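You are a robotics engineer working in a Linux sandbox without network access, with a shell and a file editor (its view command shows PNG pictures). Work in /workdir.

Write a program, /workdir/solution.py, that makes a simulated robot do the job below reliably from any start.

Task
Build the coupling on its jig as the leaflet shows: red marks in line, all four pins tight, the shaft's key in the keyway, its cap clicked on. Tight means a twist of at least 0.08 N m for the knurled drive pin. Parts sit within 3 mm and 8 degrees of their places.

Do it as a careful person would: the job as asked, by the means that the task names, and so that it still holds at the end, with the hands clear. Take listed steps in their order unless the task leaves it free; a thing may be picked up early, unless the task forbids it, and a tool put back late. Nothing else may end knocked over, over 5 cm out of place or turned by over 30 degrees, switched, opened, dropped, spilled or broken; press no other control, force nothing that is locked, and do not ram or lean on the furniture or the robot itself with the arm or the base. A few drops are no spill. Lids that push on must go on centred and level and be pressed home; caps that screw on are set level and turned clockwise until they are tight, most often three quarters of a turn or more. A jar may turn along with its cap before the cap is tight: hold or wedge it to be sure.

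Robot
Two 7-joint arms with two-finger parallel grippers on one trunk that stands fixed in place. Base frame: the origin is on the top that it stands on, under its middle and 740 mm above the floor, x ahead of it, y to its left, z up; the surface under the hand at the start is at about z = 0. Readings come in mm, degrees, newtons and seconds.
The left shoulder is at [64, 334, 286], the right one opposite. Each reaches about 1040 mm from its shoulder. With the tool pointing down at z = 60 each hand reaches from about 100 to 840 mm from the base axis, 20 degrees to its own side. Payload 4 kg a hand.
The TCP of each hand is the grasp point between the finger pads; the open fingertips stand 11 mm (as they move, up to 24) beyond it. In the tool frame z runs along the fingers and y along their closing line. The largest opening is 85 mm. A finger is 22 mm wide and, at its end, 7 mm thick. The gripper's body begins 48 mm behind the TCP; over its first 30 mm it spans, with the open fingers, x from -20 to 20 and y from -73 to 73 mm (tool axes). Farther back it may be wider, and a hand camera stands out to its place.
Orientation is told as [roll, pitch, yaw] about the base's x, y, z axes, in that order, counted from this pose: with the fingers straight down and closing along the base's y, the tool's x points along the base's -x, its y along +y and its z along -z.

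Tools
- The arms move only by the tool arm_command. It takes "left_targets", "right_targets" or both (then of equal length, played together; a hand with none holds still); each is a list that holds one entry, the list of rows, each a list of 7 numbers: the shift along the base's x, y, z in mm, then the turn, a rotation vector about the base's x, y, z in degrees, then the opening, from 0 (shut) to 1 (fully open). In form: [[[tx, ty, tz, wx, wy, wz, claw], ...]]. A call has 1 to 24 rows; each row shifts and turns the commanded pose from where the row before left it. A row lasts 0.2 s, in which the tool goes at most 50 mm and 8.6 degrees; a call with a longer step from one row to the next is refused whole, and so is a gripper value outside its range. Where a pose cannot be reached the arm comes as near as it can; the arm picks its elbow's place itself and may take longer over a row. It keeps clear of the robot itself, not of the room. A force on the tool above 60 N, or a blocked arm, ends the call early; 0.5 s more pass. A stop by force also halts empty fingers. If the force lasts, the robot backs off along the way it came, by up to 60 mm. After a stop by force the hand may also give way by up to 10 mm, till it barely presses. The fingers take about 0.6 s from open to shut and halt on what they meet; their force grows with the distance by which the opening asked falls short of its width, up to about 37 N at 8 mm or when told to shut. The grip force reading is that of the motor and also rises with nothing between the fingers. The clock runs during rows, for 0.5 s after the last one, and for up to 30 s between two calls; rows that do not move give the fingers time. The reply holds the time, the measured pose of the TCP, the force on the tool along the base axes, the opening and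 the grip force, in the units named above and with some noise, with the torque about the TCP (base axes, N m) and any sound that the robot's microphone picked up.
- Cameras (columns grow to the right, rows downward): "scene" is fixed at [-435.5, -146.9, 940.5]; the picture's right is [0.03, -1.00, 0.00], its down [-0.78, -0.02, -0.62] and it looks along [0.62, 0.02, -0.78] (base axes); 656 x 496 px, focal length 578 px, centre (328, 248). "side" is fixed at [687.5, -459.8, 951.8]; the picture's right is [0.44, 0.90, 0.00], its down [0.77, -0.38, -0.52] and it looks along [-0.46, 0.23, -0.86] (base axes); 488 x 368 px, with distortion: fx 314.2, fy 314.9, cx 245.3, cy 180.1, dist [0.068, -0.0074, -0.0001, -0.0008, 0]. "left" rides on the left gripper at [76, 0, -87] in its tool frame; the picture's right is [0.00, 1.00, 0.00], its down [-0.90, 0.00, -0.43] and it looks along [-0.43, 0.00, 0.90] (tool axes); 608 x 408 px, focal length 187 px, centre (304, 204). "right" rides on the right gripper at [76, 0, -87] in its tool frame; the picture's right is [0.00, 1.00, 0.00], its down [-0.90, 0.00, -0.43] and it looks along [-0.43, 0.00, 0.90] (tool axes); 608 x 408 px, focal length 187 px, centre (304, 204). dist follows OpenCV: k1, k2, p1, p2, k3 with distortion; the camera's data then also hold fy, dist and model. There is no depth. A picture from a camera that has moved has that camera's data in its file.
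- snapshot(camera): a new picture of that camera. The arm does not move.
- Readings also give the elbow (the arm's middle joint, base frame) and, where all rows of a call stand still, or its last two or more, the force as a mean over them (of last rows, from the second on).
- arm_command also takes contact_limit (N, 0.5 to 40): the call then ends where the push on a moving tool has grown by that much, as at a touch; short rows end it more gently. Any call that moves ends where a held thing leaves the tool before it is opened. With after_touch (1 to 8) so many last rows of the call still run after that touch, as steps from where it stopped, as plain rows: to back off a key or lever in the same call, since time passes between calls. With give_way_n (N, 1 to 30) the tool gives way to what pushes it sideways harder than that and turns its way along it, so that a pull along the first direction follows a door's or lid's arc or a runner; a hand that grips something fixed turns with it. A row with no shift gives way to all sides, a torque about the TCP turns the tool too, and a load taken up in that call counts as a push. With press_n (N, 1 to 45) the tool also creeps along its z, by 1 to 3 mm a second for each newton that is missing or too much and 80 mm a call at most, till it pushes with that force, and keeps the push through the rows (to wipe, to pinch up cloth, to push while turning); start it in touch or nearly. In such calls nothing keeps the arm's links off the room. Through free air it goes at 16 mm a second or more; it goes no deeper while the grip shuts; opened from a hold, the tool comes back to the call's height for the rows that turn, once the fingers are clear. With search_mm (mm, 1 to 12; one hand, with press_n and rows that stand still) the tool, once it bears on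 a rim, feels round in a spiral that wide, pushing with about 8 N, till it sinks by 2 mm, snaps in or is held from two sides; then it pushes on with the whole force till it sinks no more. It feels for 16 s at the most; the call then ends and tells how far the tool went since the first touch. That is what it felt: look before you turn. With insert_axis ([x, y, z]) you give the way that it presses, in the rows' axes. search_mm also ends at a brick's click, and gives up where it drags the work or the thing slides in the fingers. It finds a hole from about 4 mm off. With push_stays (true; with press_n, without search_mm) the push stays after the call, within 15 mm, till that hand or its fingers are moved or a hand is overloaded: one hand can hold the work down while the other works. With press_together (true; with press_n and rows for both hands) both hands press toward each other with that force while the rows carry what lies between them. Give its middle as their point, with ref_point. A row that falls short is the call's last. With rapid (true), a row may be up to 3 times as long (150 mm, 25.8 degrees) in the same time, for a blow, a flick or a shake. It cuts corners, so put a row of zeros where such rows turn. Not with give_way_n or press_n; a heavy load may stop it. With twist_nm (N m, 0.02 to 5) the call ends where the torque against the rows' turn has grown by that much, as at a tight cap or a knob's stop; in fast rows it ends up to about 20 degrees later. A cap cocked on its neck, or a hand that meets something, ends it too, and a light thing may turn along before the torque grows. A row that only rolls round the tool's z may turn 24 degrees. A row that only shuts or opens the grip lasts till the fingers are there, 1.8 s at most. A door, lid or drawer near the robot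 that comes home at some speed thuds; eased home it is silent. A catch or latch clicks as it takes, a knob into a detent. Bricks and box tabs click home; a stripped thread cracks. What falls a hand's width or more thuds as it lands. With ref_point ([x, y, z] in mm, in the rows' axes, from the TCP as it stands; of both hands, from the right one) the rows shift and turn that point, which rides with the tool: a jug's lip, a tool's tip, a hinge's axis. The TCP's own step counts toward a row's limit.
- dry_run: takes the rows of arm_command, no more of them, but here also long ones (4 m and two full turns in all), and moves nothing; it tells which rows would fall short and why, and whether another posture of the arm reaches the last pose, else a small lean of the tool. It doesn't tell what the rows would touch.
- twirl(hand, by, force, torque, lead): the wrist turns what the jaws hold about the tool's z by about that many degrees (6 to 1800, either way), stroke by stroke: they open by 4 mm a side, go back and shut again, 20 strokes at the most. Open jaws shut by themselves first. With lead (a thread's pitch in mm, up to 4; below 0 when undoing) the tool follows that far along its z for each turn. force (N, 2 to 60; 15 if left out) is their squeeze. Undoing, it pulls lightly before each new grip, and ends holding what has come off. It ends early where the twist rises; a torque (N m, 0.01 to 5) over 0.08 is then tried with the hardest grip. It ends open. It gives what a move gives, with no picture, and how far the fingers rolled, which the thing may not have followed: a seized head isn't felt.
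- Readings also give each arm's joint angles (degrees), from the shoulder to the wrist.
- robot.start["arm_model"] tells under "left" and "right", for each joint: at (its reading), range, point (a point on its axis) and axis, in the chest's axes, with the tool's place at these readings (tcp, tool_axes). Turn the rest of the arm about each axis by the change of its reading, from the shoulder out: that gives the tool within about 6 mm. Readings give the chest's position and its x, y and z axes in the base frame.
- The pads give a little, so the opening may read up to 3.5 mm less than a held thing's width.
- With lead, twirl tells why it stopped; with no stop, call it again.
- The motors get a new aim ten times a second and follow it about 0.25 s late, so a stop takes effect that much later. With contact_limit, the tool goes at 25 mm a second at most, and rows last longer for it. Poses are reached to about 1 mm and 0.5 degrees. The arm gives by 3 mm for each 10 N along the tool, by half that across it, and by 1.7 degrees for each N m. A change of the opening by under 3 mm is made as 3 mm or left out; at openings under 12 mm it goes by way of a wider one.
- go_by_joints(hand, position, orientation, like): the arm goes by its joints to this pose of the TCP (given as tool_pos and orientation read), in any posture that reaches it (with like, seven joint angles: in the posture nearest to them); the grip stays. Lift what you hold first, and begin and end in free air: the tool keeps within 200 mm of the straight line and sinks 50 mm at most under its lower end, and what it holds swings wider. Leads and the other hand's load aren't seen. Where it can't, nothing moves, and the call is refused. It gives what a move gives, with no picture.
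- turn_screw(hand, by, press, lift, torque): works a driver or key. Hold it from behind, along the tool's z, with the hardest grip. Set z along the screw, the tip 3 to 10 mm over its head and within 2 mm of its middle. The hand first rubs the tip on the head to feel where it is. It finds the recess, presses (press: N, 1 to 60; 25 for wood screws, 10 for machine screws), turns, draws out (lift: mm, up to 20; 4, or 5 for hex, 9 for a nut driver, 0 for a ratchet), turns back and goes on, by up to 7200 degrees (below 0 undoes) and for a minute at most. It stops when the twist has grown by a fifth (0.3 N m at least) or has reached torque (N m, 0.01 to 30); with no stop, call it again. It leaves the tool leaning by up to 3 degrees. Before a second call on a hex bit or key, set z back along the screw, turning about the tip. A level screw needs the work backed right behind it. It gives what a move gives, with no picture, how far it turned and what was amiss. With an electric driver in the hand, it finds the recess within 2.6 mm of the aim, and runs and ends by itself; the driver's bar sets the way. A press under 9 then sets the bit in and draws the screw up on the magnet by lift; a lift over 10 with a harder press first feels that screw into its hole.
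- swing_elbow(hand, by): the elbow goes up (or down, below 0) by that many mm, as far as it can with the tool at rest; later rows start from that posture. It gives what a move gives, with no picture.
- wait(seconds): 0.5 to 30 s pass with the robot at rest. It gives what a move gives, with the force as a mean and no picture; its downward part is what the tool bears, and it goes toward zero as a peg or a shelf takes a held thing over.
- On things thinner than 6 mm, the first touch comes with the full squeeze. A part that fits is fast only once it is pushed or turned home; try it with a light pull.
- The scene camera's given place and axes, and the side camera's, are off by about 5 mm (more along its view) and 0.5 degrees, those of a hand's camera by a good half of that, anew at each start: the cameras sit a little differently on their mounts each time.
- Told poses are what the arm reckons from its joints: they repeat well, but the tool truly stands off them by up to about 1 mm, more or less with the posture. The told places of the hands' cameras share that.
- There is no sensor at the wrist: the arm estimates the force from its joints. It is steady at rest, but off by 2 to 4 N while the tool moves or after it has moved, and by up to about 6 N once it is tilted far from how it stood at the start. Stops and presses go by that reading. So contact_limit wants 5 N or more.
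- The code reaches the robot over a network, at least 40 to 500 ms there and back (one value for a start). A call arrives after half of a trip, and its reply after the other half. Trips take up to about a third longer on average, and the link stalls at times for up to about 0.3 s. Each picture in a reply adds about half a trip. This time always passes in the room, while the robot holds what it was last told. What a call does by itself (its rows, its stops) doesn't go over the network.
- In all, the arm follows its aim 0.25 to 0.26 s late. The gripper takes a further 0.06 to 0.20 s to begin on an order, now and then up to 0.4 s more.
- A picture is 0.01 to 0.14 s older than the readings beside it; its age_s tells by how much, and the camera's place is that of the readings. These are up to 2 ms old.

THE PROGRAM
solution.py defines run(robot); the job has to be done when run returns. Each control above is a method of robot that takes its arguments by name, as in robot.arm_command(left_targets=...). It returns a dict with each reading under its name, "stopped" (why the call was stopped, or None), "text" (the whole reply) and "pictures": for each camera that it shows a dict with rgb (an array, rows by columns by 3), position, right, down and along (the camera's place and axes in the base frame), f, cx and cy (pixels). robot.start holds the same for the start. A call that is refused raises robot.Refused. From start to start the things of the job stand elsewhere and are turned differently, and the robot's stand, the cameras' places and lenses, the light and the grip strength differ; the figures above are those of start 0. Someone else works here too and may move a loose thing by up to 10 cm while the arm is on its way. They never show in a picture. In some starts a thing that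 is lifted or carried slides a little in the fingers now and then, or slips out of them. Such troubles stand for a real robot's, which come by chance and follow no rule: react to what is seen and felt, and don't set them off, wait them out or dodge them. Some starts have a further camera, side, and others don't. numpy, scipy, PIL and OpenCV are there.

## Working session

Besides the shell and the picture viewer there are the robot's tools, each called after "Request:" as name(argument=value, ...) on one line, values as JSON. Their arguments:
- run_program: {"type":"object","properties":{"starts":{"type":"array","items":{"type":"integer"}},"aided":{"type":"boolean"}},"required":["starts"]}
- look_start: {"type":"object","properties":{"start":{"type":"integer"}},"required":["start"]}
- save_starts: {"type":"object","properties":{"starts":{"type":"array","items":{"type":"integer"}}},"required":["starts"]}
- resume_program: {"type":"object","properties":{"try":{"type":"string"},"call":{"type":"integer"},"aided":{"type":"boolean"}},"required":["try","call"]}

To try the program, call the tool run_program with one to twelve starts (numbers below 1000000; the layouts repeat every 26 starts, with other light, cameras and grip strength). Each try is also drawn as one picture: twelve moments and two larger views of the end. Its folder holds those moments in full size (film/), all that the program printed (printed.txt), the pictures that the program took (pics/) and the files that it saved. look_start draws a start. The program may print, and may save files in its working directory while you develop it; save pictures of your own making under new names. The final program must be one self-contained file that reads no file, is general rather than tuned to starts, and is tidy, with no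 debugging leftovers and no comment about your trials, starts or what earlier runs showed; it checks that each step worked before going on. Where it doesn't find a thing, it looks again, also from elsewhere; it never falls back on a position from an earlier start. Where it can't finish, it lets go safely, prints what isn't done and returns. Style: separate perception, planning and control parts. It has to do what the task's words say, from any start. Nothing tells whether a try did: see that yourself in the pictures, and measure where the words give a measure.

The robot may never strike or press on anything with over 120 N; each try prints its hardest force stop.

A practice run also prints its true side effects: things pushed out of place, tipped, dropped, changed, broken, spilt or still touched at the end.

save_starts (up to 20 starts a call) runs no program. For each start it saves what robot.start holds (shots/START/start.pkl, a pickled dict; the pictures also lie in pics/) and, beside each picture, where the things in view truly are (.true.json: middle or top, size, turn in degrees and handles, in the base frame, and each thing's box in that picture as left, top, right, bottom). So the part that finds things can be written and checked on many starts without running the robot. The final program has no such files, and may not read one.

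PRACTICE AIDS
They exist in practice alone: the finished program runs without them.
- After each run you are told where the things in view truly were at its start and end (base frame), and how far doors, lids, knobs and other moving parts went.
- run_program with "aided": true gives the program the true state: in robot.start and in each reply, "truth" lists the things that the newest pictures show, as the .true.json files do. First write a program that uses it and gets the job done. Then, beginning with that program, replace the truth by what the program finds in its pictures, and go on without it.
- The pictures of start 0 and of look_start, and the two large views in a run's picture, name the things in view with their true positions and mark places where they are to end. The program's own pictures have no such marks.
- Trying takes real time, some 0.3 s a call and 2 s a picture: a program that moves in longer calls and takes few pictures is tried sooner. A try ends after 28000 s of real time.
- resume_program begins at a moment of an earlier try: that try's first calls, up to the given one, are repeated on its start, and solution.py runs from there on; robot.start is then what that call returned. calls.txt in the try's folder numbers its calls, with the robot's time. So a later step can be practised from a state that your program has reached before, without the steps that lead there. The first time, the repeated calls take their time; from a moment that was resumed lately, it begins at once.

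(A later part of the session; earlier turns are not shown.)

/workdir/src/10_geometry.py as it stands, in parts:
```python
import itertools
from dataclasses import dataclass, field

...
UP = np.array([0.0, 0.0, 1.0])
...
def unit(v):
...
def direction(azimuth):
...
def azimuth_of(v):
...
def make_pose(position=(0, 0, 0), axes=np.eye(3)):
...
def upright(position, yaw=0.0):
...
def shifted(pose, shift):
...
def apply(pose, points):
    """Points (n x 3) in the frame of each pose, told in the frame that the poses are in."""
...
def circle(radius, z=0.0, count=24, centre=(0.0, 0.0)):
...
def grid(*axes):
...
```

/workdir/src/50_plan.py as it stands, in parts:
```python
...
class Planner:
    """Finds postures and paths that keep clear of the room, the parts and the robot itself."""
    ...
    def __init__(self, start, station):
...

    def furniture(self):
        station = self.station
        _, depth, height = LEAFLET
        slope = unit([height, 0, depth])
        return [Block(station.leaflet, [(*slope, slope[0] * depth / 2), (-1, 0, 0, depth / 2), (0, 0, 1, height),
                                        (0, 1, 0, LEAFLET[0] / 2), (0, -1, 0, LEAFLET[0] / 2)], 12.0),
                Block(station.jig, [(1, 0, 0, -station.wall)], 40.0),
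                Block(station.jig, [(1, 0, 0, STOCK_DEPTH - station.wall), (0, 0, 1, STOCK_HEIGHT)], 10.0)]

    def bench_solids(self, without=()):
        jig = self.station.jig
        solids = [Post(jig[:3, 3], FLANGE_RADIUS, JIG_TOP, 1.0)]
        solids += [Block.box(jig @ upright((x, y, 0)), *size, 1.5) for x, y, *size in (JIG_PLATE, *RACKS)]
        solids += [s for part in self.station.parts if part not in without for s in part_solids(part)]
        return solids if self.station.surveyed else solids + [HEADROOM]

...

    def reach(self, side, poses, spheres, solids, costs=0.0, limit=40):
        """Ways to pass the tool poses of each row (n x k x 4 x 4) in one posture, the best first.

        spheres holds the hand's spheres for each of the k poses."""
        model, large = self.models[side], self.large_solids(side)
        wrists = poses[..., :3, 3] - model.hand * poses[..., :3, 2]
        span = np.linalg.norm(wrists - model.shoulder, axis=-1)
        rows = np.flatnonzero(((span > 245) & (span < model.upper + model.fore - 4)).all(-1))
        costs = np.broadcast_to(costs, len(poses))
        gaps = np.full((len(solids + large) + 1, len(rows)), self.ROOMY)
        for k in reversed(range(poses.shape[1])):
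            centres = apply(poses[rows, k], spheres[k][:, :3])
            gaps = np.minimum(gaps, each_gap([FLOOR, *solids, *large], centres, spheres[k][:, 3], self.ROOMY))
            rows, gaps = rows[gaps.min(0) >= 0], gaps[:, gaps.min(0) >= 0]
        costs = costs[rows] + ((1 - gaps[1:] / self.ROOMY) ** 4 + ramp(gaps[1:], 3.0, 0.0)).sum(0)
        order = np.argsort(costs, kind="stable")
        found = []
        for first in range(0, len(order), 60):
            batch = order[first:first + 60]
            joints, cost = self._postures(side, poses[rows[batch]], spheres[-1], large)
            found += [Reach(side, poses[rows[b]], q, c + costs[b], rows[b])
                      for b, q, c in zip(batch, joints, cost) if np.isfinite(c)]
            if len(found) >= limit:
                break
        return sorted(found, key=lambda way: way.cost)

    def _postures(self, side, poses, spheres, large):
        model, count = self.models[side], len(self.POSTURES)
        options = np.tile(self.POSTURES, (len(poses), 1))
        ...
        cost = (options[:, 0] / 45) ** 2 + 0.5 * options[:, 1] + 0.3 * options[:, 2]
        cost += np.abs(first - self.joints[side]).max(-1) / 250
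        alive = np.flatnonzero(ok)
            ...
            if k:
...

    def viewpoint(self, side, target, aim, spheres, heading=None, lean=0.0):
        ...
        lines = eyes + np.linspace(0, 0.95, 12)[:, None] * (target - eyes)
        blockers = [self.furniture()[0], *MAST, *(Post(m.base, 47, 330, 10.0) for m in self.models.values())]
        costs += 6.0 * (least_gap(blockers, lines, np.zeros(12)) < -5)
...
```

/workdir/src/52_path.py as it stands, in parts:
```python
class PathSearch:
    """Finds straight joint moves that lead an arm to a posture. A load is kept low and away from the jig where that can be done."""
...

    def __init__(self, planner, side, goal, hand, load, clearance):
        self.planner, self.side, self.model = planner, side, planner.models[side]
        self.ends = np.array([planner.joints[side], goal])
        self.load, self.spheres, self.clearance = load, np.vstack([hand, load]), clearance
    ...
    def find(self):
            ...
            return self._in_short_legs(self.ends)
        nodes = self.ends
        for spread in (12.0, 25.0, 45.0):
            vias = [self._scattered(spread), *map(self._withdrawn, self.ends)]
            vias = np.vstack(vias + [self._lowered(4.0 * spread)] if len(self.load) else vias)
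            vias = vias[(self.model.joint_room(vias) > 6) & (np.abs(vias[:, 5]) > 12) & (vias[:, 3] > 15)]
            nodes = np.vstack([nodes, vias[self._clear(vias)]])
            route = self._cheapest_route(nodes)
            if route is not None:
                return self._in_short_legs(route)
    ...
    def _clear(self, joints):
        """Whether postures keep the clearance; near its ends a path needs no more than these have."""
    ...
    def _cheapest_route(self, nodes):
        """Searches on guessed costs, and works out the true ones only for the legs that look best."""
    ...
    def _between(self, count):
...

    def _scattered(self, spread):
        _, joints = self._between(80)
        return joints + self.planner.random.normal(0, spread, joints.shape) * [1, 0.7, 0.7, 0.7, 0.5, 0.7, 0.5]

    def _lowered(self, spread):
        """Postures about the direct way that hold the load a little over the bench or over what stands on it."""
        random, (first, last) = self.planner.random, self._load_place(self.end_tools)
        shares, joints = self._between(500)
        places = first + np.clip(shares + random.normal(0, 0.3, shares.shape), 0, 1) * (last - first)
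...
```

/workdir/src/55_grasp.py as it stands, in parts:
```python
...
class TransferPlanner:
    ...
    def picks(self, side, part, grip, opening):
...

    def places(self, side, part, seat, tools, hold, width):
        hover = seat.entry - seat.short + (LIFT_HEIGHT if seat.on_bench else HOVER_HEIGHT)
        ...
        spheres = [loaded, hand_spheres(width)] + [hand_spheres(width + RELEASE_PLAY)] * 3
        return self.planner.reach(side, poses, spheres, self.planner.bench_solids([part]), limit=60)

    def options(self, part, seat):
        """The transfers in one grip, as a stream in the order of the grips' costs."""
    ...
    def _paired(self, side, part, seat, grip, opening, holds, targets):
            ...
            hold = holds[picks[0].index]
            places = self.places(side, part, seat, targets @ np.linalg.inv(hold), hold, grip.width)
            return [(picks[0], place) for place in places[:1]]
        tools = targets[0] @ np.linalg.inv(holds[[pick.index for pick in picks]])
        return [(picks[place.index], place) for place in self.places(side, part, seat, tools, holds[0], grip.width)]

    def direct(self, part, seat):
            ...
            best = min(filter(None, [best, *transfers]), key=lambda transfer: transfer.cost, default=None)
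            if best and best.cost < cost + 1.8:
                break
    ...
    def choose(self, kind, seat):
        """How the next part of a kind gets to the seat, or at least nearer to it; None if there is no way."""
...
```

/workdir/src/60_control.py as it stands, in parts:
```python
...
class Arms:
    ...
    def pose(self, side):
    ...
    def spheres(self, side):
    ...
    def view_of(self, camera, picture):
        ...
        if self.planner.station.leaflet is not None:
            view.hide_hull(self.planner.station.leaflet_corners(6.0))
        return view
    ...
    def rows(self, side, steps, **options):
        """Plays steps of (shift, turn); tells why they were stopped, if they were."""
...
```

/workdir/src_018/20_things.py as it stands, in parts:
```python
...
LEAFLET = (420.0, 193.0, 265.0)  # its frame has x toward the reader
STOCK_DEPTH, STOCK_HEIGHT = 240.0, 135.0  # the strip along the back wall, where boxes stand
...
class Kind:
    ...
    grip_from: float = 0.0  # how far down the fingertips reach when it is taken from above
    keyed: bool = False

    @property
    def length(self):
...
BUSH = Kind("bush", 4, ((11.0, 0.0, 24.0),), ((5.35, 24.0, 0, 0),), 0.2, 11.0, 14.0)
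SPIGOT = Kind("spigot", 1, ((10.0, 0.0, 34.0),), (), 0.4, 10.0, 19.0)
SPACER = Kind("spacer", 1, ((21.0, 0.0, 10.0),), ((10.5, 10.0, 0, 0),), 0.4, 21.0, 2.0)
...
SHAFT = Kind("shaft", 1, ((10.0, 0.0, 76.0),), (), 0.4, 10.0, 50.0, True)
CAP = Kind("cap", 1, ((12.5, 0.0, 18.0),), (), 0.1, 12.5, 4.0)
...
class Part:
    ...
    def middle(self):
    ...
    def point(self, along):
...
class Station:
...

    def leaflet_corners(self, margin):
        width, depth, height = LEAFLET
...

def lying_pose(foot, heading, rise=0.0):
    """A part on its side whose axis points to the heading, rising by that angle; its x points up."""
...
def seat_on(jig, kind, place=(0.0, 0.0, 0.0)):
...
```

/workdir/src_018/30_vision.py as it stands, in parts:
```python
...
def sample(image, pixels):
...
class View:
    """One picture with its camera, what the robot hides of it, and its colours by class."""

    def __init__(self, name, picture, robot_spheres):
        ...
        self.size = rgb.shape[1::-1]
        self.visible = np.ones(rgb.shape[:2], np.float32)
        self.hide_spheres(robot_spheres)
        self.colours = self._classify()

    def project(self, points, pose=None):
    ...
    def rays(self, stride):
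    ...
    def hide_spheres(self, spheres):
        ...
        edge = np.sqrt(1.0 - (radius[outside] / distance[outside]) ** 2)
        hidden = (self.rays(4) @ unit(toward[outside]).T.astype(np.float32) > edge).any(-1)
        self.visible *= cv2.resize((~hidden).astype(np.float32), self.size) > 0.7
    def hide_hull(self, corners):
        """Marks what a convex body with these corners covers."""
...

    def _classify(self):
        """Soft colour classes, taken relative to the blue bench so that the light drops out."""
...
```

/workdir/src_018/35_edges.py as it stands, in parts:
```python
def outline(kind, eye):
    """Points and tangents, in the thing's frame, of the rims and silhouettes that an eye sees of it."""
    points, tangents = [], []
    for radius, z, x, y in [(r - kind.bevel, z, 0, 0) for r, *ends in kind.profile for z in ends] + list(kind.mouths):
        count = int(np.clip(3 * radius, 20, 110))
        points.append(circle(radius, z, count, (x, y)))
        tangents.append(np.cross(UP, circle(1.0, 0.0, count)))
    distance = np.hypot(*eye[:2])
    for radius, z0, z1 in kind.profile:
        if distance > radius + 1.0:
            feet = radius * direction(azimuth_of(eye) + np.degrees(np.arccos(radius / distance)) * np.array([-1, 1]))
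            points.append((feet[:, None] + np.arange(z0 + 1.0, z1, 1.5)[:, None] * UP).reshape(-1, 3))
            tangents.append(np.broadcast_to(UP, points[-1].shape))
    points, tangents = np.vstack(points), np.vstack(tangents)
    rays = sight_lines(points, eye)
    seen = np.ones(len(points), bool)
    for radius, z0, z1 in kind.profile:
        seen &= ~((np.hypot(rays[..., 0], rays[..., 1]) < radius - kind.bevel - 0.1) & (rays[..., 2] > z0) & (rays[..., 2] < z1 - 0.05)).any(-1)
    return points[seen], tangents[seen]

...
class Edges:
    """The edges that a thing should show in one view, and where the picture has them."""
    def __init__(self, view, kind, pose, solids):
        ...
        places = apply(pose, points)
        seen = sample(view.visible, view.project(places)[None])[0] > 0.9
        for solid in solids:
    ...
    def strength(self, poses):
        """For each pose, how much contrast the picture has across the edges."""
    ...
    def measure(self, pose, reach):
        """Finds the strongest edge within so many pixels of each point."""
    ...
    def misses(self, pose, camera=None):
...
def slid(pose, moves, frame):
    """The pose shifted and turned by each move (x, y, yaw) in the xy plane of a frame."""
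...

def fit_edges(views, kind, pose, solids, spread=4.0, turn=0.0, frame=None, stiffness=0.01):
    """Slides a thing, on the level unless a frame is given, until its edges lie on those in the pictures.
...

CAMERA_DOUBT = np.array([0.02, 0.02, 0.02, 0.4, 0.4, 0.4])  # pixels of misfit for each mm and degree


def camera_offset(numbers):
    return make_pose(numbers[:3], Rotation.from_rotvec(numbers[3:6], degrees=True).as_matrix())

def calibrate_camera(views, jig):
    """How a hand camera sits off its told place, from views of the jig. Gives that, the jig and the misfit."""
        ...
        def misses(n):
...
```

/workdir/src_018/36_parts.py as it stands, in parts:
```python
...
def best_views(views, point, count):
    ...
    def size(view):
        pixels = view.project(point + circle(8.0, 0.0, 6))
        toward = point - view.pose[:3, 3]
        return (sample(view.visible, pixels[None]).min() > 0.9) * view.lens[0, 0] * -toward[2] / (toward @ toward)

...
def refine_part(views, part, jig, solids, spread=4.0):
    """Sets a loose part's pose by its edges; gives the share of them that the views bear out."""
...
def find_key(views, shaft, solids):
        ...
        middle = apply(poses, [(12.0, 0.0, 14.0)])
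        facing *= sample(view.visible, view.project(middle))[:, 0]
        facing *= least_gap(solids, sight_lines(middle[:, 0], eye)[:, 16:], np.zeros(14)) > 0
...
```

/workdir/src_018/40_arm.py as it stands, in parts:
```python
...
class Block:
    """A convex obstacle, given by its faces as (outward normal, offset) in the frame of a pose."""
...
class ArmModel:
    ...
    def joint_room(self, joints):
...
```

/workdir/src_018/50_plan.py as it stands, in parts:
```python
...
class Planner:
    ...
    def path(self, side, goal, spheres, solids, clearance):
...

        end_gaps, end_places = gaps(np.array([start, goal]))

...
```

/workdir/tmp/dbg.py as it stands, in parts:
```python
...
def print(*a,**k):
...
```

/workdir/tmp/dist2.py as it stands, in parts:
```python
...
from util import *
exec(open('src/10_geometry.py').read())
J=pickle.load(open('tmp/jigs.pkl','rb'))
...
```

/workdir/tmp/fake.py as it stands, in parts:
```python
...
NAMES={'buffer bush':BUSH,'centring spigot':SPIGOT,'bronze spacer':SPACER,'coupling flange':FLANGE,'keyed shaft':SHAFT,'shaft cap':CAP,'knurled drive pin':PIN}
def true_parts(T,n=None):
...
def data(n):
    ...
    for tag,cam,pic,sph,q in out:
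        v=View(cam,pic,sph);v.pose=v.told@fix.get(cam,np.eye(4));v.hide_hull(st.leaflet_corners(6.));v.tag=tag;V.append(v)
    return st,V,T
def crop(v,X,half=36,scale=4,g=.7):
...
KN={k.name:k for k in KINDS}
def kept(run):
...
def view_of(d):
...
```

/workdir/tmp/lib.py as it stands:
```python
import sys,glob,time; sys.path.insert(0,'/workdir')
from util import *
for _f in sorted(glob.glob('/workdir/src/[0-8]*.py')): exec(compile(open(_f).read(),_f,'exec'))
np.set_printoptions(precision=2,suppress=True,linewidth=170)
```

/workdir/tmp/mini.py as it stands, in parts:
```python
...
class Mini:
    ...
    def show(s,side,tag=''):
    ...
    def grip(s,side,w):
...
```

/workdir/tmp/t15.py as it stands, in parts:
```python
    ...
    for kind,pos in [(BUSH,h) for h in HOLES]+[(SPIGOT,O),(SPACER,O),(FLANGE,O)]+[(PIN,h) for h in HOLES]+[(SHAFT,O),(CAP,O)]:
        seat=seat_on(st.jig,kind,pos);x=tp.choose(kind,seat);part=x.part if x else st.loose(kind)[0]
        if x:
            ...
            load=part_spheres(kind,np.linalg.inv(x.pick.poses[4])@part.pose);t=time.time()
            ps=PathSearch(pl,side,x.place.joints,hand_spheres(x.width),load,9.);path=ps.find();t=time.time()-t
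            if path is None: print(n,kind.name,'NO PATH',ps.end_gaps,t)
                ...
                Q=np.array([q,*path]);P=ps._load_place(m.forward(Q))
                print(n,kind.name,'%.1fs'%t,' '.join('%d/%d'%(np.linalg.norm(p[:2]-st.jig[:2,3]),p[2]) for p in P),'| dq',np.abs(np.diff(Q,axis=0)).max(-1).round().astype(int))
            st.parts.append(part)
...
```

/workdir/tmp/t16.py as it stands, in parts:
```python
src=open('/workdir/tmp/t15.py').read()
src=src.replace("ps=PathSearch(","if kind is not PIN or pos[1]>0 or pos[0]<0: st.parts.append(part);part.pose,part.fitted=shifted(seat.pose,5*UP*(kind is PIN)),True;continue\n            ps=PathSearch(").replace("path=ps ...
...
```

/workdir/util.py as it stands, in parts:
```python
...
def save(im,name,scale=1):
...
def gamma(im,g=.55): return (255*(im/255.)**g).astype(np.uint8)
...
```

```bash
cd /workdir && python3 - <<'E'
s=open('/workdir/src/52_path.py').read()
s=s.replace("""    def __init__(self, planner, side, goal, hand, load, clearance):""","""    def __init__(self, planner, side, start, goal, hand, load, clearance):""")
s=s.replace("np.array([planner.joints[side], goal])","np.array([start, goal])")
s=s.replace("""        nodes = self.ends
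        for spread in (12.0, 25.0, 45.0):
            vias = [self._scattered(spread), *map(self._withdrawn, self.ends)]
            vias = np.vstack(vias + [self._lowered(4.0 * spread)] if len(self.load) else vias)
            vias = vias[(self.model.joint_room(vias) > 6) & (np.abs(vias[:, 5]) > 12) & (vias[:, 3] > 15)]
            nodes = np.vstack([nodes, vias[self._clear(vias)]])
            route = self._cheapest_route(nodes)
""","""        for spread, count, lowered in ((12.0, 80, 600), (25.0, 200, 150), (45.0, 400, 0)):
            vias = [self._scattered(count, spread), *map(self._withdrawn, self.ends)]
            if len(self.load) and lowered:
                vias.append(self._lowered(lowered, 4.0 * spread))
            vias = np.vstack(vias)
            vias = vias[(self.model.joint_room(vias) > 6) & (np.abs(vias[:, 5]) > 12) & (vias[:, 3] > 15)]
            route = self._cheapest_route(np.vstack([self.ends, vias[self._clear(vias)]]))
""")
s=s.replace("""    def _scattered(self, spread):
        _, joints = self._between(80)""","""    def _scattered(self, count, spread):
        _, joints = self._between(count)""").replace("def _lowered(self, spread):","def _lowered(self, count, spread):").replace("self._between(500)","self._between(count)")
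open('/workdir/src/52_path.py','w').write(s)

s=open('/workdir/src/50_plan.py').read()
s=s.replace("""    def reach(self, side, poses, spheres, solids, costs=0.0, limit=40):""","""    def reach(self, side, poses, spheres, solids, costs=0.0, limit=40, carried_from=None):""")
s=s.replace("""        spheres holds the hand's spheres for each of the k poses.\"\"\"""","""        spheres holds the hand's spheres for each of the k poses; carried_from, the postures that a load comes from.\"\"\"""")
s=s.replace("""        costs = np.broadcast_to(costs, len(poses))
""","""        costs = np.broadcast_to(costs, len(poses))
        origins = np.broadcast_to(self.joints[side] if carried_from is None else carried_from, (len(poses), 7))
        toll = 1 / 250 if carried_from is None else 1 / 60
""")
s=s.replace("self._postures(side, poses[rows[batch]], spheres[-1], large)","self._postures(side, poses[rows[batch]], spheres[-1], large, origins[rows[batch]], toll)")
s=s.replace("def _postures(self, side, poses, spheres, large):","def _postures(self, side, poses, spheres, large, origins, toll):")
s=s.replace("cost += np.abs(first - self.joints[side]).max(-1) / 250","cost += toll * np.abs((first - origins[row]) * [1, 1, 1, 1, 1, 1, 0.5]).max(-1)")
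open('/workdir/src/50_plan.py','w').write(s)

s=open('/workdir/src/55_grasp.py').read()
s=s.replace("def places(self, side, part, seat, tools, hold, width):","def places(self, side, part, seat, tools, hold, width, origins):")
s=s.replace("self.planner.bench_solids([part]), limit=60)\n\n    def options","self.planner.bench_solids([part]), 0.0, 60, origins)\n\n    def options")
s=s.replace("targets @ np.linalg.inv(hold), hold, grip.width)","targets @ np.linalg.inv(hold), hold, grip.width, picks[0].joints)")
s=s.replace("""        return [(picks[place.index], place) for place in self.places(side, part, seat, tools, holds[0], grip.width)]""","""        places = self.places(side, part, seat, tools, holds[0], grip.width, [pick.joints for pick in picks])
        return [(picks[place.index], place) for place in places]""")
s=s.replace("best.cost < cost + 1.8","best.cost < cost + 2.4")
open('/workdir/src/55_grasp.py','w').write(s)
s=open('/workdir/tmp/t15.py').read()
s=s.replace("PathSearch(pl,side,x","PathSearch(pl,side,q,x").replace("seat=seat_on(st.jig,kind,pos);x=tp.choose(kind,seat)","seat=seat_on(st.jig,kind,pos);t0=time.time();x=tp.choose(kind,seat);t0=time.time()-t0").replace("'%.1fs'%t,","'%.1f+%.1fs'%(t0,t),side[0],'c%.1f'%x.cost,'S' if x.seat.on_bench else '',")
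open('/workdir/tmp/t15.py','w').write(s)
E
(python3 tmp/t15.py 0 > tmp/o1.txt 2>&1 & python3 tmp/t15.py 8 > tmp/o2.txt 2>&1; wait); cat tmp/o1.txt tmp/o2.txt
```

```text
0 bush 5.8+3.6s l c1.8  234/13 152/13 98/79 44/71 | dq [45 10 11]
0 bush 1.8+2.8s l c2.0  120/13 134/13 120/73 44/71 | dq [14 14  9]
0 bush 1.4+4.1s r c2.8  284/13 152/13 124/71 43/71 | dq [22 11 17]
0 bush 0.4+2.6s l c3.2  166/13 110/71 43/71 | dq [12  7]
0 spigot 0.5+6.2s l c1.5  250/13 138/13 73/79 0/72 | dq [23 11 14]
0 spacer 1.4+4.7s l c2.7  159/16 127/13 107/92 0/92 | dq [16 14 13]
0 flange 0.9+4.1s r c2.5  467/16 201/41 206/85 0/93 | dq [23 17 28]
0 pin 2.0+4.5s r c2.6  395/18 396/14 289/14 223/13 157/13 93/96 43/96 | dq [ 9 30 86 43 14  5]
0 pin 2.4+3.0s r c2.2  178/18 141/14 202/13 130/18 86/96 43/96 | dq [68 39 39 10  7]
0 pin 1.3+2.1s r c2.7  146/18 147/13 128/14 180/13 85/96 44/96 | dq [64 35 30 19 10]
0 pin 1.1+9.9s r c7.0  87/19 141/124 44/346 44/296 139/81 65/96 44/96 | dq [75 81 12 42 12  5]
0 shaft 1.9+6.6s l c1.2  165/13 149/13 144/13 101/112 0/112 | dq [ 12 101  13  10]
0 cap 1.4+8.0s l c2.0  251/12 147/13 30/165 0/165 | dq [96 23  6]
8 bush 8.2+2.9s l c2.0  161/13 130/13 67/80 44/71 | dq [33 20 18]
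8 bush 4.3+3.6s r c3.1  276/13 140/13 92/71 43/71 | dq [20 12  8]
8 bush 3.8+3.6s r c2.8  199/13 163/13 94/71 43/71 | dq [22 14  9]
8 bush 2.8+3.9s r c4.2  332/13 221/13 164/79 43/71 | dq [34 12 41]
8 spigot 0.6+3.8s l c5.4  138/13 136/13 70/104 0/72 | dq [13 19  9]
8 spacer 1.0+3.7s l c2.0  164/16 142/15 106/92 0/92 | dq [12  7 11]
8 flange 1.6+5.0s r c2.8  424/17 409/13 0/93 | dq [91 52]
8 pin 1.8+2.7s r c3.3  128/18 198/13 139/14 147/96 43/96 | dq [66 44 28 14]
8 pin 0.7+2.5s r c2.4  246/19 135/13 85/96 44/96 | dq [156  11   4]
8 pin 0.6+2.6s l c3.1  176/18 172/13 164/13 127/96 43/96 | dq [67 37 26  8]
8 pin 1.1+1.5s r c4.0 S 161/19 162/13 159/13 260/18 | dq [ 1 21 39]
8 shaft 0.7+1.7s l c4.1  78/14 114/14 135/13 129/112 0/112 | dq [ 33 110  15  29]
8 cap 0.6+3.7s l c1.0  148/12 37/165 0/165 | dq [28  5]
```

```bash
cd /workdir && cat > tmp/hand.py <<'E'
exec(open('/workdir/tmp/fake.py').read())
rows=[]
for tag in('shut','hover'):
  ims=[]
  K=[d for d in kept('018_start4') if d.get('tag')==tag]
  K2=[d for d in kept('018_start5') if d.get('tag')==tag]
  pick=[K[0],K2[4],K2[5],K2[7],K2[8],[d for d in K if d['kind']=='shaft'][0],K2[11],K2[12]]
  for d in pick:
    v,st=view_of(d);k=KN[d['kind']];P=d['tool']@d['hold']
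    im=gamma(d['pic']['rgb'],.7);sc=2
    im=cv2.resize(im,None,fx=sc,fy=sc,interpolation=cv2.INTER_CUBIC)
    pts,_=outline(k,apply(np.linalg.inv(P),[v.pose[:3,3]])[0])
    for u in v.project(apply(P,pts))[::2]: cv2.circle(im,tuple(np.round((u+.5)*sc-.5).astype(int)),0,(0,255,0),-1)
    ims.append(im[2*155:2*295,2*259:2*349])
  rows.append(np.hstack(ims))
save(np.vstack(rows),'tmp/a.png')
E
python3 tmp/hand.py
```

```text
(no output)
```

View /workdir/tmp/a.png

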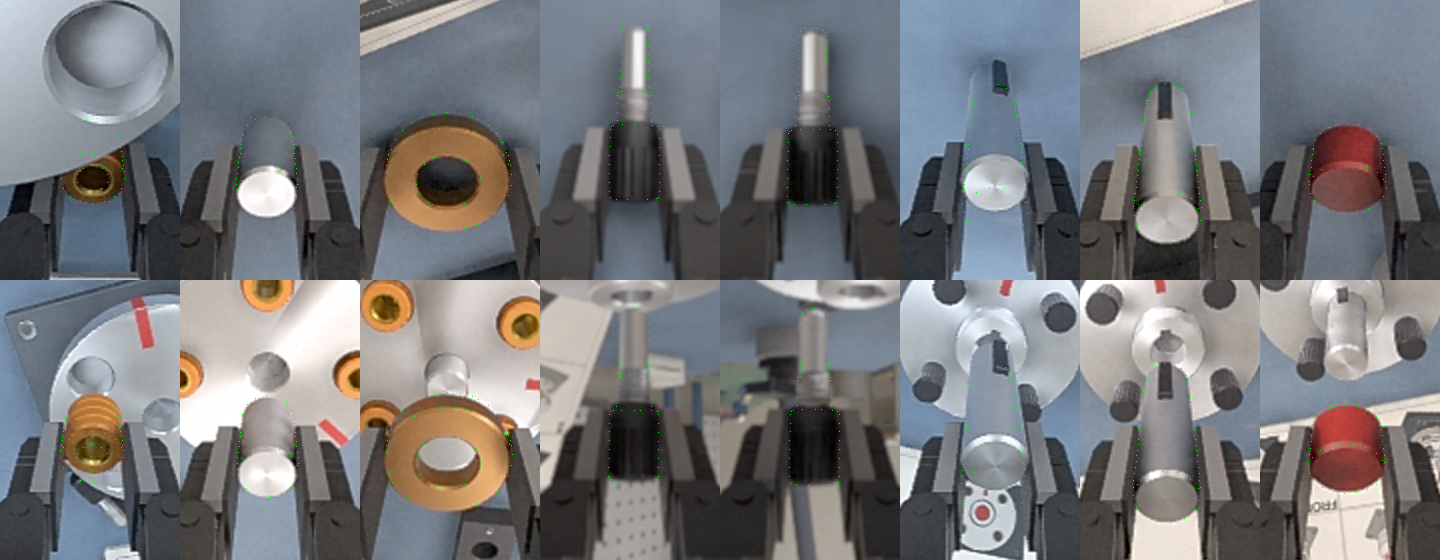

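```bash
cd /workdir && grep -A32 "STEP put in the shaft" runs/018_start4/log.txt | cut -c1-190; python3 - <<'E'
exec(open('/workdir/tmp/fake.py').read())
for d in kept('018_start4'):
    if 430<d['n']<463: print(d['n'],d['by'],d.get('tag'),[t['centre'] for t in d['truth'] if 'keyed' in t['name']],d['tool'][:3,3], (d['tool']@d['hold'])[:3,3] if 'hold' in d else '')
E
```

```text
STEP put in the shaft after call 425
   426 1441.0 <genexpr> go_by l  [111.3, -184.2, 134.6] [-1.8, -0.9, -2.5] 25.9 
   427 look left confirm
   428 1446.3 <genexpr> go_by l  [150.7, -189.2, 134.3] [-2.3, -1.1, -2.8] 25.9 
   429 look left confirm
   430 1454.0 <genexpr> go_by l  [156.0, -228.1, 134.5] [-1.5, -0.8, -1.3] 25.9 
   431 look left confirm
TRANSFER shaft [ 127.6 -211.8   38. ] left  0 0 20.0 40.0 0.8 [ 82.8  40.9   0.   79.7   0.   59.4 -89.9] [70.8 41.   0.  62.8  0.  76.2 94.5]
   432 1456.6 set_opening arm_c l  [156.1, -228.0, 134.7] [-1.4, -0.8, -1.3] 40.0 
   433 1460.0 <genexpr> go_by l  [127.5, -212.0, 134.6] [-0.7, -0.6, -1.1] 40.0 
   434 look left confirm
   435 1462.8 <genexpr> go_by l  [153.3, -205.8, 135.0] [-0.8, -3.2, -2.6] 40.0 
   436 look left confirm
TRANSFER shaft [ 119.9 -215.4   38. ] left  0 0 20.0 40.0 1.1 [ 83.6  41.2   0.   79.1   0.   59.7 -92.8] [70.8 41.  -0.  62.8  0.  76.2 94.5]
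   437 1464.9 set_opening arm_c l  [153.2, -205.8, 134.8] [-0.9, -3.2, -2.5] 40.0 
   438 1466.8 <genexpr> go_by l  [119.8, -215.8, 134.5] [-0.8, -0.8, -2.1] 40.0 
   439 look left confirm
   440 1469.1 move arm_c l  [118.1, -213.8, 103.7] [-1.6, -0.8, -1.3] 40.0 
   441 1470.5 move arm_c l  [117.3, -214.6, 105.2] [-1.5, -0.5, -2.3] 40.0 
   442 1473.1 move arm_c l {'contact_limit': 7.0} [118.7, -214.6, 74.3] [-1.6, -0.5, -2.4] 40.0 
   443 1474.5 move arm_c l  [117.8, -215.0, 73.9] [-2.3, -0.7, -1.2] 40.0 
   444 1476.1 set_opening arm_c l  [117.8, -214.9, 73.8] [-2.1, -0.5, -0.5] 19.6 
   445 look left _probe
     in hand shut true-believed [11.1  0.9 -0. ] tilt 0 0 yaw -1
   446 1478.6 move arm_c l  [117.9, -214.4, 145.4] [-0.5, -0.6, -3.2] 19.6 
   447 1488.7 <genexpr> go_by l  [222.1, -185.3, 217.8] [-2.1, -0.7, -2.5] 19.6 
   448 1492.5 <genexpr> go_by l  [249.8, -219.1, 219.0] [-1.1, -1.0, -3.9] 19.6 
   449 look left _probe
     in hand hover true-believed [12.   0.2  0.2] tilt 0 0 yaw -2
   450 1496.1 move arm_c l {'contact_limit': 7.0} [250.3, -219.2, 179.5] [-2.0, -1.3, -3.8] 19.6 
   451 1497.5 move arm_c l  [250.0, -219.2, 180.7] [-0.8, -0.5, -4.0] 19.6 
   452 1499.6 move arm_c l {'contact_limit': 6.0} [249.7, -218.9, 176.0] [-0.7, 0.2, -3.3] 19.6 ['stopped in row 7 (left hand): the force on the tool changed by as much as was asked; the c']
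   453 1517.0 insert arm_c l {'press_n': 9.0, 'insert_axis': [0, 0, -1], 'search_mm': 4.0} [249.9, -219.5, 175.6] [-3.1, 1.6, 4.5] 19.6 ['the left tool went since the first touch: [0.0, -0.2
431 confirm None [[129.0, -213.0, 38.0]] [ 156.  -228.1  134.5] 
434 confirm None [[129.0, -213.0, 38.0]] [ 127.5 -212.   134.6] 
436 confirm None [[129.0, -213.0, 38.0]] [ 153.3 -205.8  135. ] 
439 confirm None [[129.0, -213.0, 38.0]] [ 119.8 -215.8  134.5] 
445 _probe shut [[129.0, -214.0, 38.0]] [ 117.8 -214.9   73.8] [ 117.88 -214.89    0.  ]
449 _probe hover [[238.0, -222.0, 183.0]] [ 249.8 -219.1  219. ] [ 249.63 -219.28  145.2 ]
462 confirm None [[130.0, -213.0, 38.0]] [ 150.6 -206.2  135.3] 
```

```bash
cd /workdir && cat > tmp/t17.py <<'E'
exec(open('/workdir/tmp/fake.py').read())
import os
RUNS=sorted(r for r in os.listdir('runs') if r[:3] in('017','018'))
def cases(kinds):
    for run in RUNS:
        for d in kept(run):
            if d['by']!='confirm': continue
            T=[t for t in d['truth'] if NAMES.get(t['name']) in kinds and t['tilt']<3 and t['centre'][2]<40]
            for p in true_parts(T):
                if p.kind is SHAFT: p.pose=shifted(p.pose,-1.5*p.pose[:3,0])
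                loc=apply(np.linalg.inv(d['tool']),[p.point(p.kind.length)])[0]
                if np.hypot(*loc[:2])<35 and loc[2]<130:
                    v,st=view_of(d);st.parts=[q for q in st.parts if np.linalg.norm(q.middle-p.middle)>15];st.surveyed=True
                    pl=Planner.__new__(Planner);pl.station=st
                    yield run,d['n'],v,st,p,pl.bench_solids()
if __name__=='__main__':
  C=list(cases([SHAFT,SPIGOT]));pickle.dump([(r,n) for r,n,*_ in C],open('tmp/c.pkl','wb'))
  ims=[]
  for run,n,v,st,p,sol in C:
    q=Part(p.kind,p.pose);sh=refine_part([v],q,st.jig,sol);e=np.linalg.norm(q.middle-p.middle)
    if e>1.5 or sh<.45:
        print(run,n,p.kind.name,'share %.2f err %.1f'%(sh,e),'elev',np.degrees(np.arcsin(unit(v.pose[:3,3]-p.point(p.kind.length))[2])).round())
        im,f=crop(v,p.point(p.kind.length*.65),40,2,.8)
        for P,c in((p.pose,(0,255,0)),(q.pose,(255,0,0))):
            for u in f(v.project(apply(P,circle(9.6,p.kind.length,12)))): cv2.circle(im,tuple(np.round(u).astype(int)),1,c,-1)
        ims.append(im)
  print(len(C),len(ims))
  ims=ims[:24]
  while len(ims)%8: ims.append(ims[0]*0)
  save(np.vstack([np.hstack(ims[i:i+8]) for i in range(0,len(ims),8)]),'tmp/a.png')
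E
python3 tmp/t17.py
```

```text
017_start3 414 shaft share 0.39 err 2.0 elev 43.0
018_start2 372 shaft share 0.66 err 2.3 elev 44.0
018_start4 434 shaft share 0.61 err 6.0 elev 62.0
018_start4 436 shaft share 0.41 err 0.3 elev 45.0
018_start4 467 shaft share 0.49 err 2.4 elev 45.0
018_start5 305 shaft share 0.61 err 2.2 elev 43.0
018_start5 310 shaft share 0.36 err 1.6 elev 45.0
018_start8 405 shaft share 0.62 err 1.6 elev 45.0
018_start8 435 shaft share 0.44 err 1.1 elev 45.0
018_start8 460 shaft share 0.48 err 2.2 elev 63.0
018_start9 365 shaft share 0.75 err 5.9 elev 63.0
018_start9 369 shaft share 0.59 err 1.8 elev 28.0
018_start9 371 shaft share 0.65 err 1.9 elev 27.0
018_start9 406 shaft share 0.80 err 5.3 elev 63.0
018_start9 410 shaft share 0.64 err 2.1 elev 27.0
018_start9 412 shaft share 0.51 err 3.8 elev 45.0
018_start9 414 shaft share 0.39 err 6.1 elev 44.0
018_start9 423 shaft share 0.69 err 3.7 elev 45.0
018_start9 448 shaft share 0.53 err 4.4 elev 45.0
018_start9 451 shaft share 0.88 err 6.1 elev 63.0
018_start9 455 shaft share 0.61 err 1.8 elev 28.0
018_start9 457 shaft share 0.55 err 2.1 elev 27.0
018_start9 459 shaft share 0.43 err 6.2 elev 45.0
018_start9 494 shaft share 0.91 err 6.5 elev 63.0
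018_start9 497 shaft share 0.59 err 2.0 elev 27.0
018_start9 499 shaft share 0.50 err 1.7 elev 27.0
018_start9 501 shaft share 0.44 err 6.5 elev 45.0
91 27
```

View /workdir/tmp/a.png

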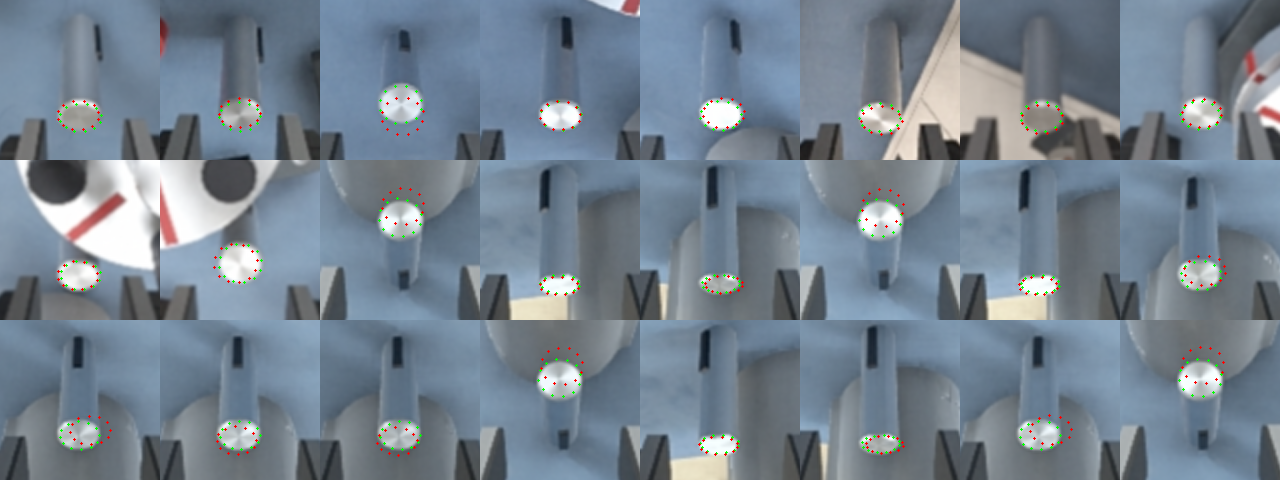

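```bash
cd /workdir && python3 - <<'E'
s=open('src/35_edges.py').read()
old=s[s.index("    distance = np.hypot(*eye[:2])"):s.index("    points, tangents = np.vstack(points)")]
new='''    distance = np.hypot(*eye[:2])
    for radius, z0, z1 in kind.profile:
        if distance > radius + 1.0:
            feet = (radius - kind.bevel / 2) * direction(azimuth_of(eye) + np.degrees(np.arccos(radius / distance)) * np.array([-1, 1]))
            seen_length = (z1 - z0) * distance / np.hypot(distance, eye[2] - (z0 + z1) / 2)
            heights = np.linspace(z0, z1, int(min(seen_length / 2.0, 9.0)) + 2)[1:-1]
            points.append((feet[:, None] + heights[:, None] * UP).reshape(-1, 3))
            tangents.append(np.broadcast_to(UP, points[-1].shape))
'''
s=s.replace(old,new)
old=s[s.index("def fit_edges"):s.index("CAMERA_DOUBT")]
new='''def offset_pose(numbers):
    """The pose for a shift (mm) and a rotation vector (degrees)."""
    return make_pose(numbers[:3], Rotation.from_rotvec(numbers[3:6], degrees=True).as_matrix())


def edges_in(views, kind, pose, solids):
    return [edges for edges in (Edges(view, kind, pose, solids) for view in views) if len(edges.points) > 10]


def polish(views, kind, pose, solids, frame, freedoms, reaches=(2.0, 1.5, 1.25), stiffness=0.01):
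    """Moves a thing by some of a frame's six freedoms until its edges lie on the nearest ones in the pictures.

    Gives the share of them that do, and the pose."""
    def moved(numbers):
        return frame @ offset_pose(numbers @ np.eye(6)[freedoms]) @ np.linalg.inv(frame) @ pose

    for reach in reaches:
        edges = edges_in(views, kind, pose, solids)
        if not edges:
            return 0.0, pose
        for e in edges:
            e.measure(pose, reach)
        pose = moved(least_squares(lambda n: np.concatenate([e.misses(moved(n)) for e in edges] + [stiffness * n]),
                                   np.zeros(len(freedoms)), loss="cauchy", f_scale=0.4, ftol=1e-4).x)
    return np.concatenate([(np.abs(e.misses(pose)) < 0.5) & (e.weights > 0.3) for e in edges]).mean(), pose


def fit_edges(views, kind, pose, solids, spread=4.0, turn=0.0, frame=None):
    """Searches a plane, the level one unless a frame is given, for the place where a thing's edges show."""
    frame = upright(Part(kind, pose).middle) if frame is None else frame
    edges = edges_in(views, kind, pose, solids)
    if not edges:
        return 0.0, pose
    shifts = np.linspace(-spread, spread, 2 * int(spread) + 1)
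    poses = slid(pose, grid(shifts, shifts, np.linspace(-turn, turn, 2 * int(turn / 2.5) + 1)), frame)
    pose = poses[np.argmax(sum(e.strength(poses) for e in edges))]
    return polish(views, kind, pose, solids, frame, [0, 1, 5] if turn else [0, 1])


'''
s=s.replace(old,new)
old=s[s.index("def camera_offset"):s.index("def calibrate_camera")]
s=s.replace(old,'').replace('camera_offset','offset_pose')
open('src/35_edges.py','w').write(s)
E
python3 tmp/t17.py
```

```text
017_start2 153 spigot share 0.61 err 1.6 elev 41.0
017_start3 414 shaft share 0.59 err 2.1 elev 43.0
018_start2 162 spigot share 0.62 err 2.7 elev 41.0
018_start2 372 shaft share 0.66 err 2.5 elev 44.0
018_start4 467 shaft share 0.50 err 1.7 elev 45.0
018_start5 305 shaft share 0.64 err 1.7 elev 43.0
018_start5 310 shaft share 0.27 err 1.6 elev 45.0
018_start8 405 shaft share 0.59 err 1.7 elev 45.0
018_start9 365 shaft share 0.64 err 2.0 elev 63.0
018_start9 369 shaft share 0.64 err 1.8 elev 28.0
018_start9 371 shaft share 0.71 err 1.8 elev 27.0
018_start9 403 shaft share 0.75 err 1.6 elev 45.0
018_start9 406 shaft share 0.57 err 1.9 elev 63.0
018_start9 410 shaft share 0.62 err 2.0 elev 27.0
018_start9 412 shaft share 0.48 err 3.8 elev 45.0
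018_start9 414 shaft share 0.80 err 1.6 elev 44.0
018_start9 448 shaft share 0.55 err 5.5 elev 45.0
018_start9 451 shaft share 0.61 err 2.7 elev 63.0
018_start9 455 shaft share 0.71 err 1.9 elev 28.0
018_start9 494 shaft share 0.75 err 3.3 elev 63.0
018_start9 497 shaft share 0.61 err 1.9 elev 27.0
91 21
```

```bash
cd /workdir && cat > tmp/t18.py <<'E'
__name__='x'
exec(open('/workdir/tmp/t17.py').read())
want=[('018_start9',448),('018_start9',494),('018_start2',162),('018_start2',372),('018_start5',310),('018_start9',369)]
RUNS=sorted({w[0] for w in want});ims=[]
for run,n,v,st,p,sol in cases([SHAFT,SPIGOT]):
    if (run,n) in want:
        q=Part(p.kind,p.pose);sh=refine_part([v],q,st.jig,sol)
        im,f=crop(v,p.point(p.kind.length-6),18,7,1.)
        for P,c in((p.pose,(0,255,0)),(q.pose,(255,0,0))):
            for u in f(v.project(apply(P,circle(9.6,p.kind.length,16)))): cv2.circle(im,tuple(np.round(u).astype(int)),1,c,-1)
        ims.append(im)
save(np.hstack(ims),'tmp/a.png')
E
python3 tmp/t18.py
```

```text
(no output)
```

View /workdir/tmp/a.png

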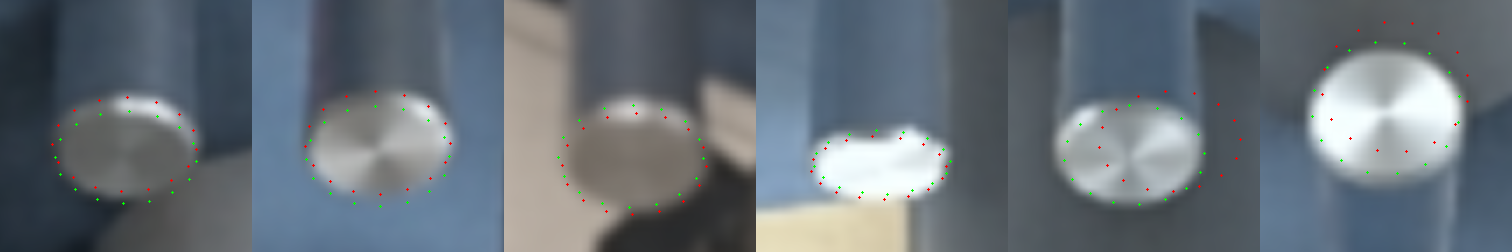

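```bash
cd /workdir && python3 - <<'E'
s=open('src/30_vision.py').read()
old=s[s.index("        self.visible = np.ones(rgb"):s.index("        self.colours = self._classify()")]
s=s.replace(old,'''        self.open_range = np.full(rgb.shape[:2], self.FAR, np.float32)  # how far each pixel sees before something hides it
        self.hide_spheres(robot_spheres)
''')
s=s.replace('''    """One picture with its camera, what the robot hides of it, and its colours by class."""
''','''    """One picture with its camera, what the robot and the leaflet hide of it, and its colours by class."""

    FAR = 5000.0
''')
old=s[s.index("        hidden = (self.rays(4)"):s.index("    def _classify")]
s=s.replace(old,'''        hidden = self.rays(4) @ unit(toward[outside]).T.astype(np.float32) > edge
        self._hide(np.where(hidden, np.float32(distance - radius)[outside], np.float32(self.FAR)).min(-1, initial=self.FAR))

    def hide_block(self, block):
        slopes = self.rays(4) @ block.normals.T
        ranges = (block.offsets - block.normals @ self.pose[:3, 3]) / np.where(np.abs(slopes) < 1e-6, 1e-6, slopes)
        enter, leave = np.where(slopes < 0, ranges, 0.0).max(-1), np.where(slopes < 0, self.FAR, ranges).min(-1)
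        self._hide(np.where(enter < leave, enter, self.FAR))

    def _hide(self, ranges):
        ranges = cv2.resize(np.float32(ranges), self.size, interpolation=cv2.INTER_NEAREST)
        self.open_range = np.minimum(self.open_range, cv2.erode(ranges, np.ones((3, 3))))
        self.visible = np.float32(self.open_range >= self.FAR)

    def shows(self, points):
        """Whether points (n x 3 or m x n x 3) are in the picture with nothing known to hide them."""
        pixels = np.round(self.project(points))
        ranges = sample(self.open_range, pixels.reshape(-1, *pixels.shape[-2:])).reshape(pixels.shape[:-1])
        return ranges > np.linalg.norm(points - self.pose[:3, 3], axis=-1)

''')
open('src/30_vision.py','w').write(s)
s=open('src/10_geometry.py').read().replace("import itertools\n","");open('src/10_geometry.py','w').write(s)

s=open('src/35_edges.py').read()
s=s.replace("seen = sample(view.visible, view.project(places)[None])[0] > 0.9","seen = view.shows(places)")
s=s.replace("""    for radius, z, x, y in [(r - kind.bevel, z, 0, 0) for r, *ends in kind.profile for z in ends] + list(kind.mouths):
""","""    rims = [(r - kind.bevel, z, 0, 0) for r, z0, z1 in kind.profile for z in (z0 + kind.chamfer, z1 - kind.chamfer)]
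    for radius, z, x, y in rims + list(kind.mouths):
""")
s=s.replace("""        seen &= ~((np.hypot(rays[..., 0], rays[..., 1]) < radius - kind.bevel - 0.1) & (rays[..., 2] > z0) & (rays[..., 2] < z1 - 0.05)).any(-1)
""","""        within = np.hypot(rays[..., 0], rays[..., 1]) < radius - kind.bevel - 0.1
        seen &= ~(within & (np.abs(rays[..., 2] - (z0 + z1) / 2) < (z1 - z0) / 2 - kind.chamfer - 0.05)).any(-1)
""")
open('src/35_edges.py','w').write(s)

s=open('src/36_parts.py').read()
s=s.replace("""        pixels = view.project(point + circle(8.0, 0.0, 6))
        toward = point - view.pose[:3, 3]
        return (sample(view.visible, pixels[None]).min() > 0.9) * view""","""        toward = point - view.pose[:3, 3]
        return view.shows(point + circle(8.0, 0.0, 6)).all() * view""")
s=s.replace("facing *= sample(view.visible, view.project(middle))[:, 0]","facing *= view.shows(middle[:, 0])")
open('src/36_parts.py','w').write(s)

s=open('src/20_things.py').read()
s=s.replace("""    keyed: bool = False
""","""    keyed: bool = False
    chamfer: float = 0.0  # how far from its ends the rims lie
""")
old=s[s.index("    def leaflet_corners"):s.index("def lying_pose")]
s=s.replace(old,"\n").replace("\n\n\n\n","\n\n\n")
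open('src/20_things.py','w').write(s)

s=open('src/50_plan.py').read()
old=s[s.index("    def furniture(self):"):s.index("    def bench_solids")]
s=s.replace(old,'''    def leaflet(self, margin):
        width, depth, height = LEAFLET
        slope = unit([height, 0, depth])
        return Block(self.station.leaflet, [(*slope, slope[0] * depth / 2), (-1, 0, 0, depth / 2), (0, 0, 1, height),
                                            (0, 0, -1, 0), (0, 1, 0, width / 2), (0, -1, 0, width / 2)], margin)

    def furniture(self):
        station = self.station
        return [self.leaflet(12.0), Block(station.jig, [(1, 0, 0, -station.wall)], 40.0),
                Block(station.jig, [(1, 0, 0, STOCK_DEPTH - station.wall), (0, 0, 1, STOCK_HEIGHT)], 10.0)]

''').replace("self.furniture()[0]","self.leaflet(12.0)")
open('src/50_plan.py','w').write(s)
s=open('src/60_control.py').read()
s=s.replace("view.hide_hull(self.planner.station.leaflet_corners(6.0))","view.hide_block(self.planner.leaflet(5.0))")
open('src/60_control.py','w').write(s)
s=open('tmp/fake.py').read()
s=s.replace("v.hide_hull(st.leaflet_corners(6.))","v.hide_block(planner_of(st).leaflet(5.))")
s+='''
def planner_of(st):
    pl=Planner.__new__(Planner);pl.station=st;return pl
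'''
open('tmp/fake.py','w').write(s)
E
cat > tmp/t19.py <<'E'
__name__='x'
exec(open('/workdir/tmp/t17.py').read())
import dataclasses
C=list(cases([SHAFT,SPIGOT,BUSH,CAP,SPACER]))
for kind in (SHAFT,SPIGOT,BUSH,CAP,SPACER):
  for bevel,ch in ((.4,0),(.2,0),(.2,.6),(.2,1.2),(0,1.2),(.5,1.2)):
    k=dataclasses.replace(kind,bevel=bevel,chamfer=ch);E=[]
    for run,n,v,st,p,sol in C:
        if p.kind is not kind: continue
        sh,q=fit_edges([v],k,shifted(p.pose,[1.3,-1.4,0]),sol);e=q[:3,3]-p.pose[:3,3];u=unit((p.middle-v.pose[:3,3])*[1,1,0])
        E.append((e@u,np.cross(u,e)[2],sh))
    E=np.array(E);print(kind.name,len(E),bevel,ch,'bias',np.median(E[:,0]).round(2),'std',E[:,:2].std(0),'max',np.abs(E[:,:2]).max().round(1),'share',np.percentile(E[:,2],[0,5,50]))
E
python3 tmp/t19.py
```

```text
shaft 75 0.4 0 bias -0.47 std [0.86 0.55] max 2.6 share [0.45 0.49 0.66]
shaft 75 0.2 0 bias -0.56 std [0.82 0.55] max 2.4 share [0.44 0.48 0.68]
shaft 75 0.2 0.6 bias -0.15 std [0.79 0.56] max 1.8 share [0.4  0.51 0.67]
shaft 75 0.2 1.2 bias 0.26 std [0.78 0.55] max 2.1 share [0.42 0.48 0.66]
shaft 75 0 1.2 bias 0.41 std [0.81 0.55] max 2.3 share [0.44 0.49 0.67]
shaft 75 0.5 1.2 bias 0.39 std [0.93 0.59] max 4.5 share [0.39 0.48 0.59]
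spigot 16 0.4 0 bias -0.21 std [0.92 0.49] max 2.5 share [0.51 0.52 0.66]
spigot 16 0.2 0 bias -0.26 std [0.83 0.51] max 2.3 share [0.47 0.49 0.63]
spigot 16 0.2 0.6 bias 0.0 std [0.75 0.5 ] max 1.6 share [0.47 0.48 0.66]
spigot 16 0.2 1.2 bias 0.17 std [0.74 0.49] max 1.5 share [0.45 0.48 0.68]
spigot 16 0 1.2 bias 0.25 std [0.67 0.55] max 1.4 share [0.49 0.52 0.64]
spigot 16 0.5 1.2 bias 0.25 std [0.82 0.48] max 1.7 share [0.56 0.57 0.64]
bush 51 0.4 0 bias -0.22 std [0.65 0.64] max 1.5 share [0.62 0.68 0.8 ]
bush 51 0.2 0 bias -0.22 std [0.65 0.63] max 1.5 share [0.59 0.71 0.79]
bush 51 0.2 0.6 bias -0.06 std [0.64 0.63] max 1.5 share [0.7  0.71 0.79]
bush 51 0.2 1.2 bias 0.07 std [0.64 0.64] max 1.5 share [0.64 0.66 0.78]
bush 51 0 1.2 bias 0.16 std [0.64 0.62] max 1.5 share [0.63 0.66 0.75]
bush 51 0.5 1.2 bias -0.19 std [0.64 0.63] max 1.6 share [0.46 0.57 0.68]
cap 6 0.4 0 bias -0.42 std [0.46 0.19] max 1.1 share [0.58 0.58 0.67]
cap 6 0.2 0 bias -0.55 std [0.55 0.17] max 1.3 share [0.52 0.54 0.67]
cap 6 0.2 0.6 bias -0.39 std [0.39 0.21] max 1.0 share [0.7  0.71 0.77]
cap 6 0.2 1.2 bias -0.4 std [0.37 0.18] max 0.8 share [0.7  0.71 0.83]
cap 6 0 1.2 bias -0.18 std [0.36 0.2 ] max 0.8 share [0.71 0.73 0.83]
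cap 6 0.5 1.2 bias -0.73 std [0.36 0.24] max 1.1 share [0.58 0.58 0.63]
spacer 15 0.4 0 bias 0.14 std [0.46 0.54] max 1.0 share [0.56 0.63 0.74]
spacer 15 0.2 0 bias 0.08 std [0.47 0.53] max 1.1 share [0.57 0.57 0.69]
spacer 15 0.2 0.6 bias 0.25 std [0.46 0.54] max 1.1 share [0.62 0.63 0.7 ]
spacer 15 0.2 1.2 bias 0.33 std [0.42 0.53] max 1.3 share [0.58 0.58 0.66]
spacer 15 0 1.2 bias 0.38 std [0.49 0.52] max 1.2 share [0.47 0.48 0.63]
spacer 15 0.5 1.2 bias 0.34 std [0.45 0.54] max 1.5 share [0.57 0.59 0.66]
```

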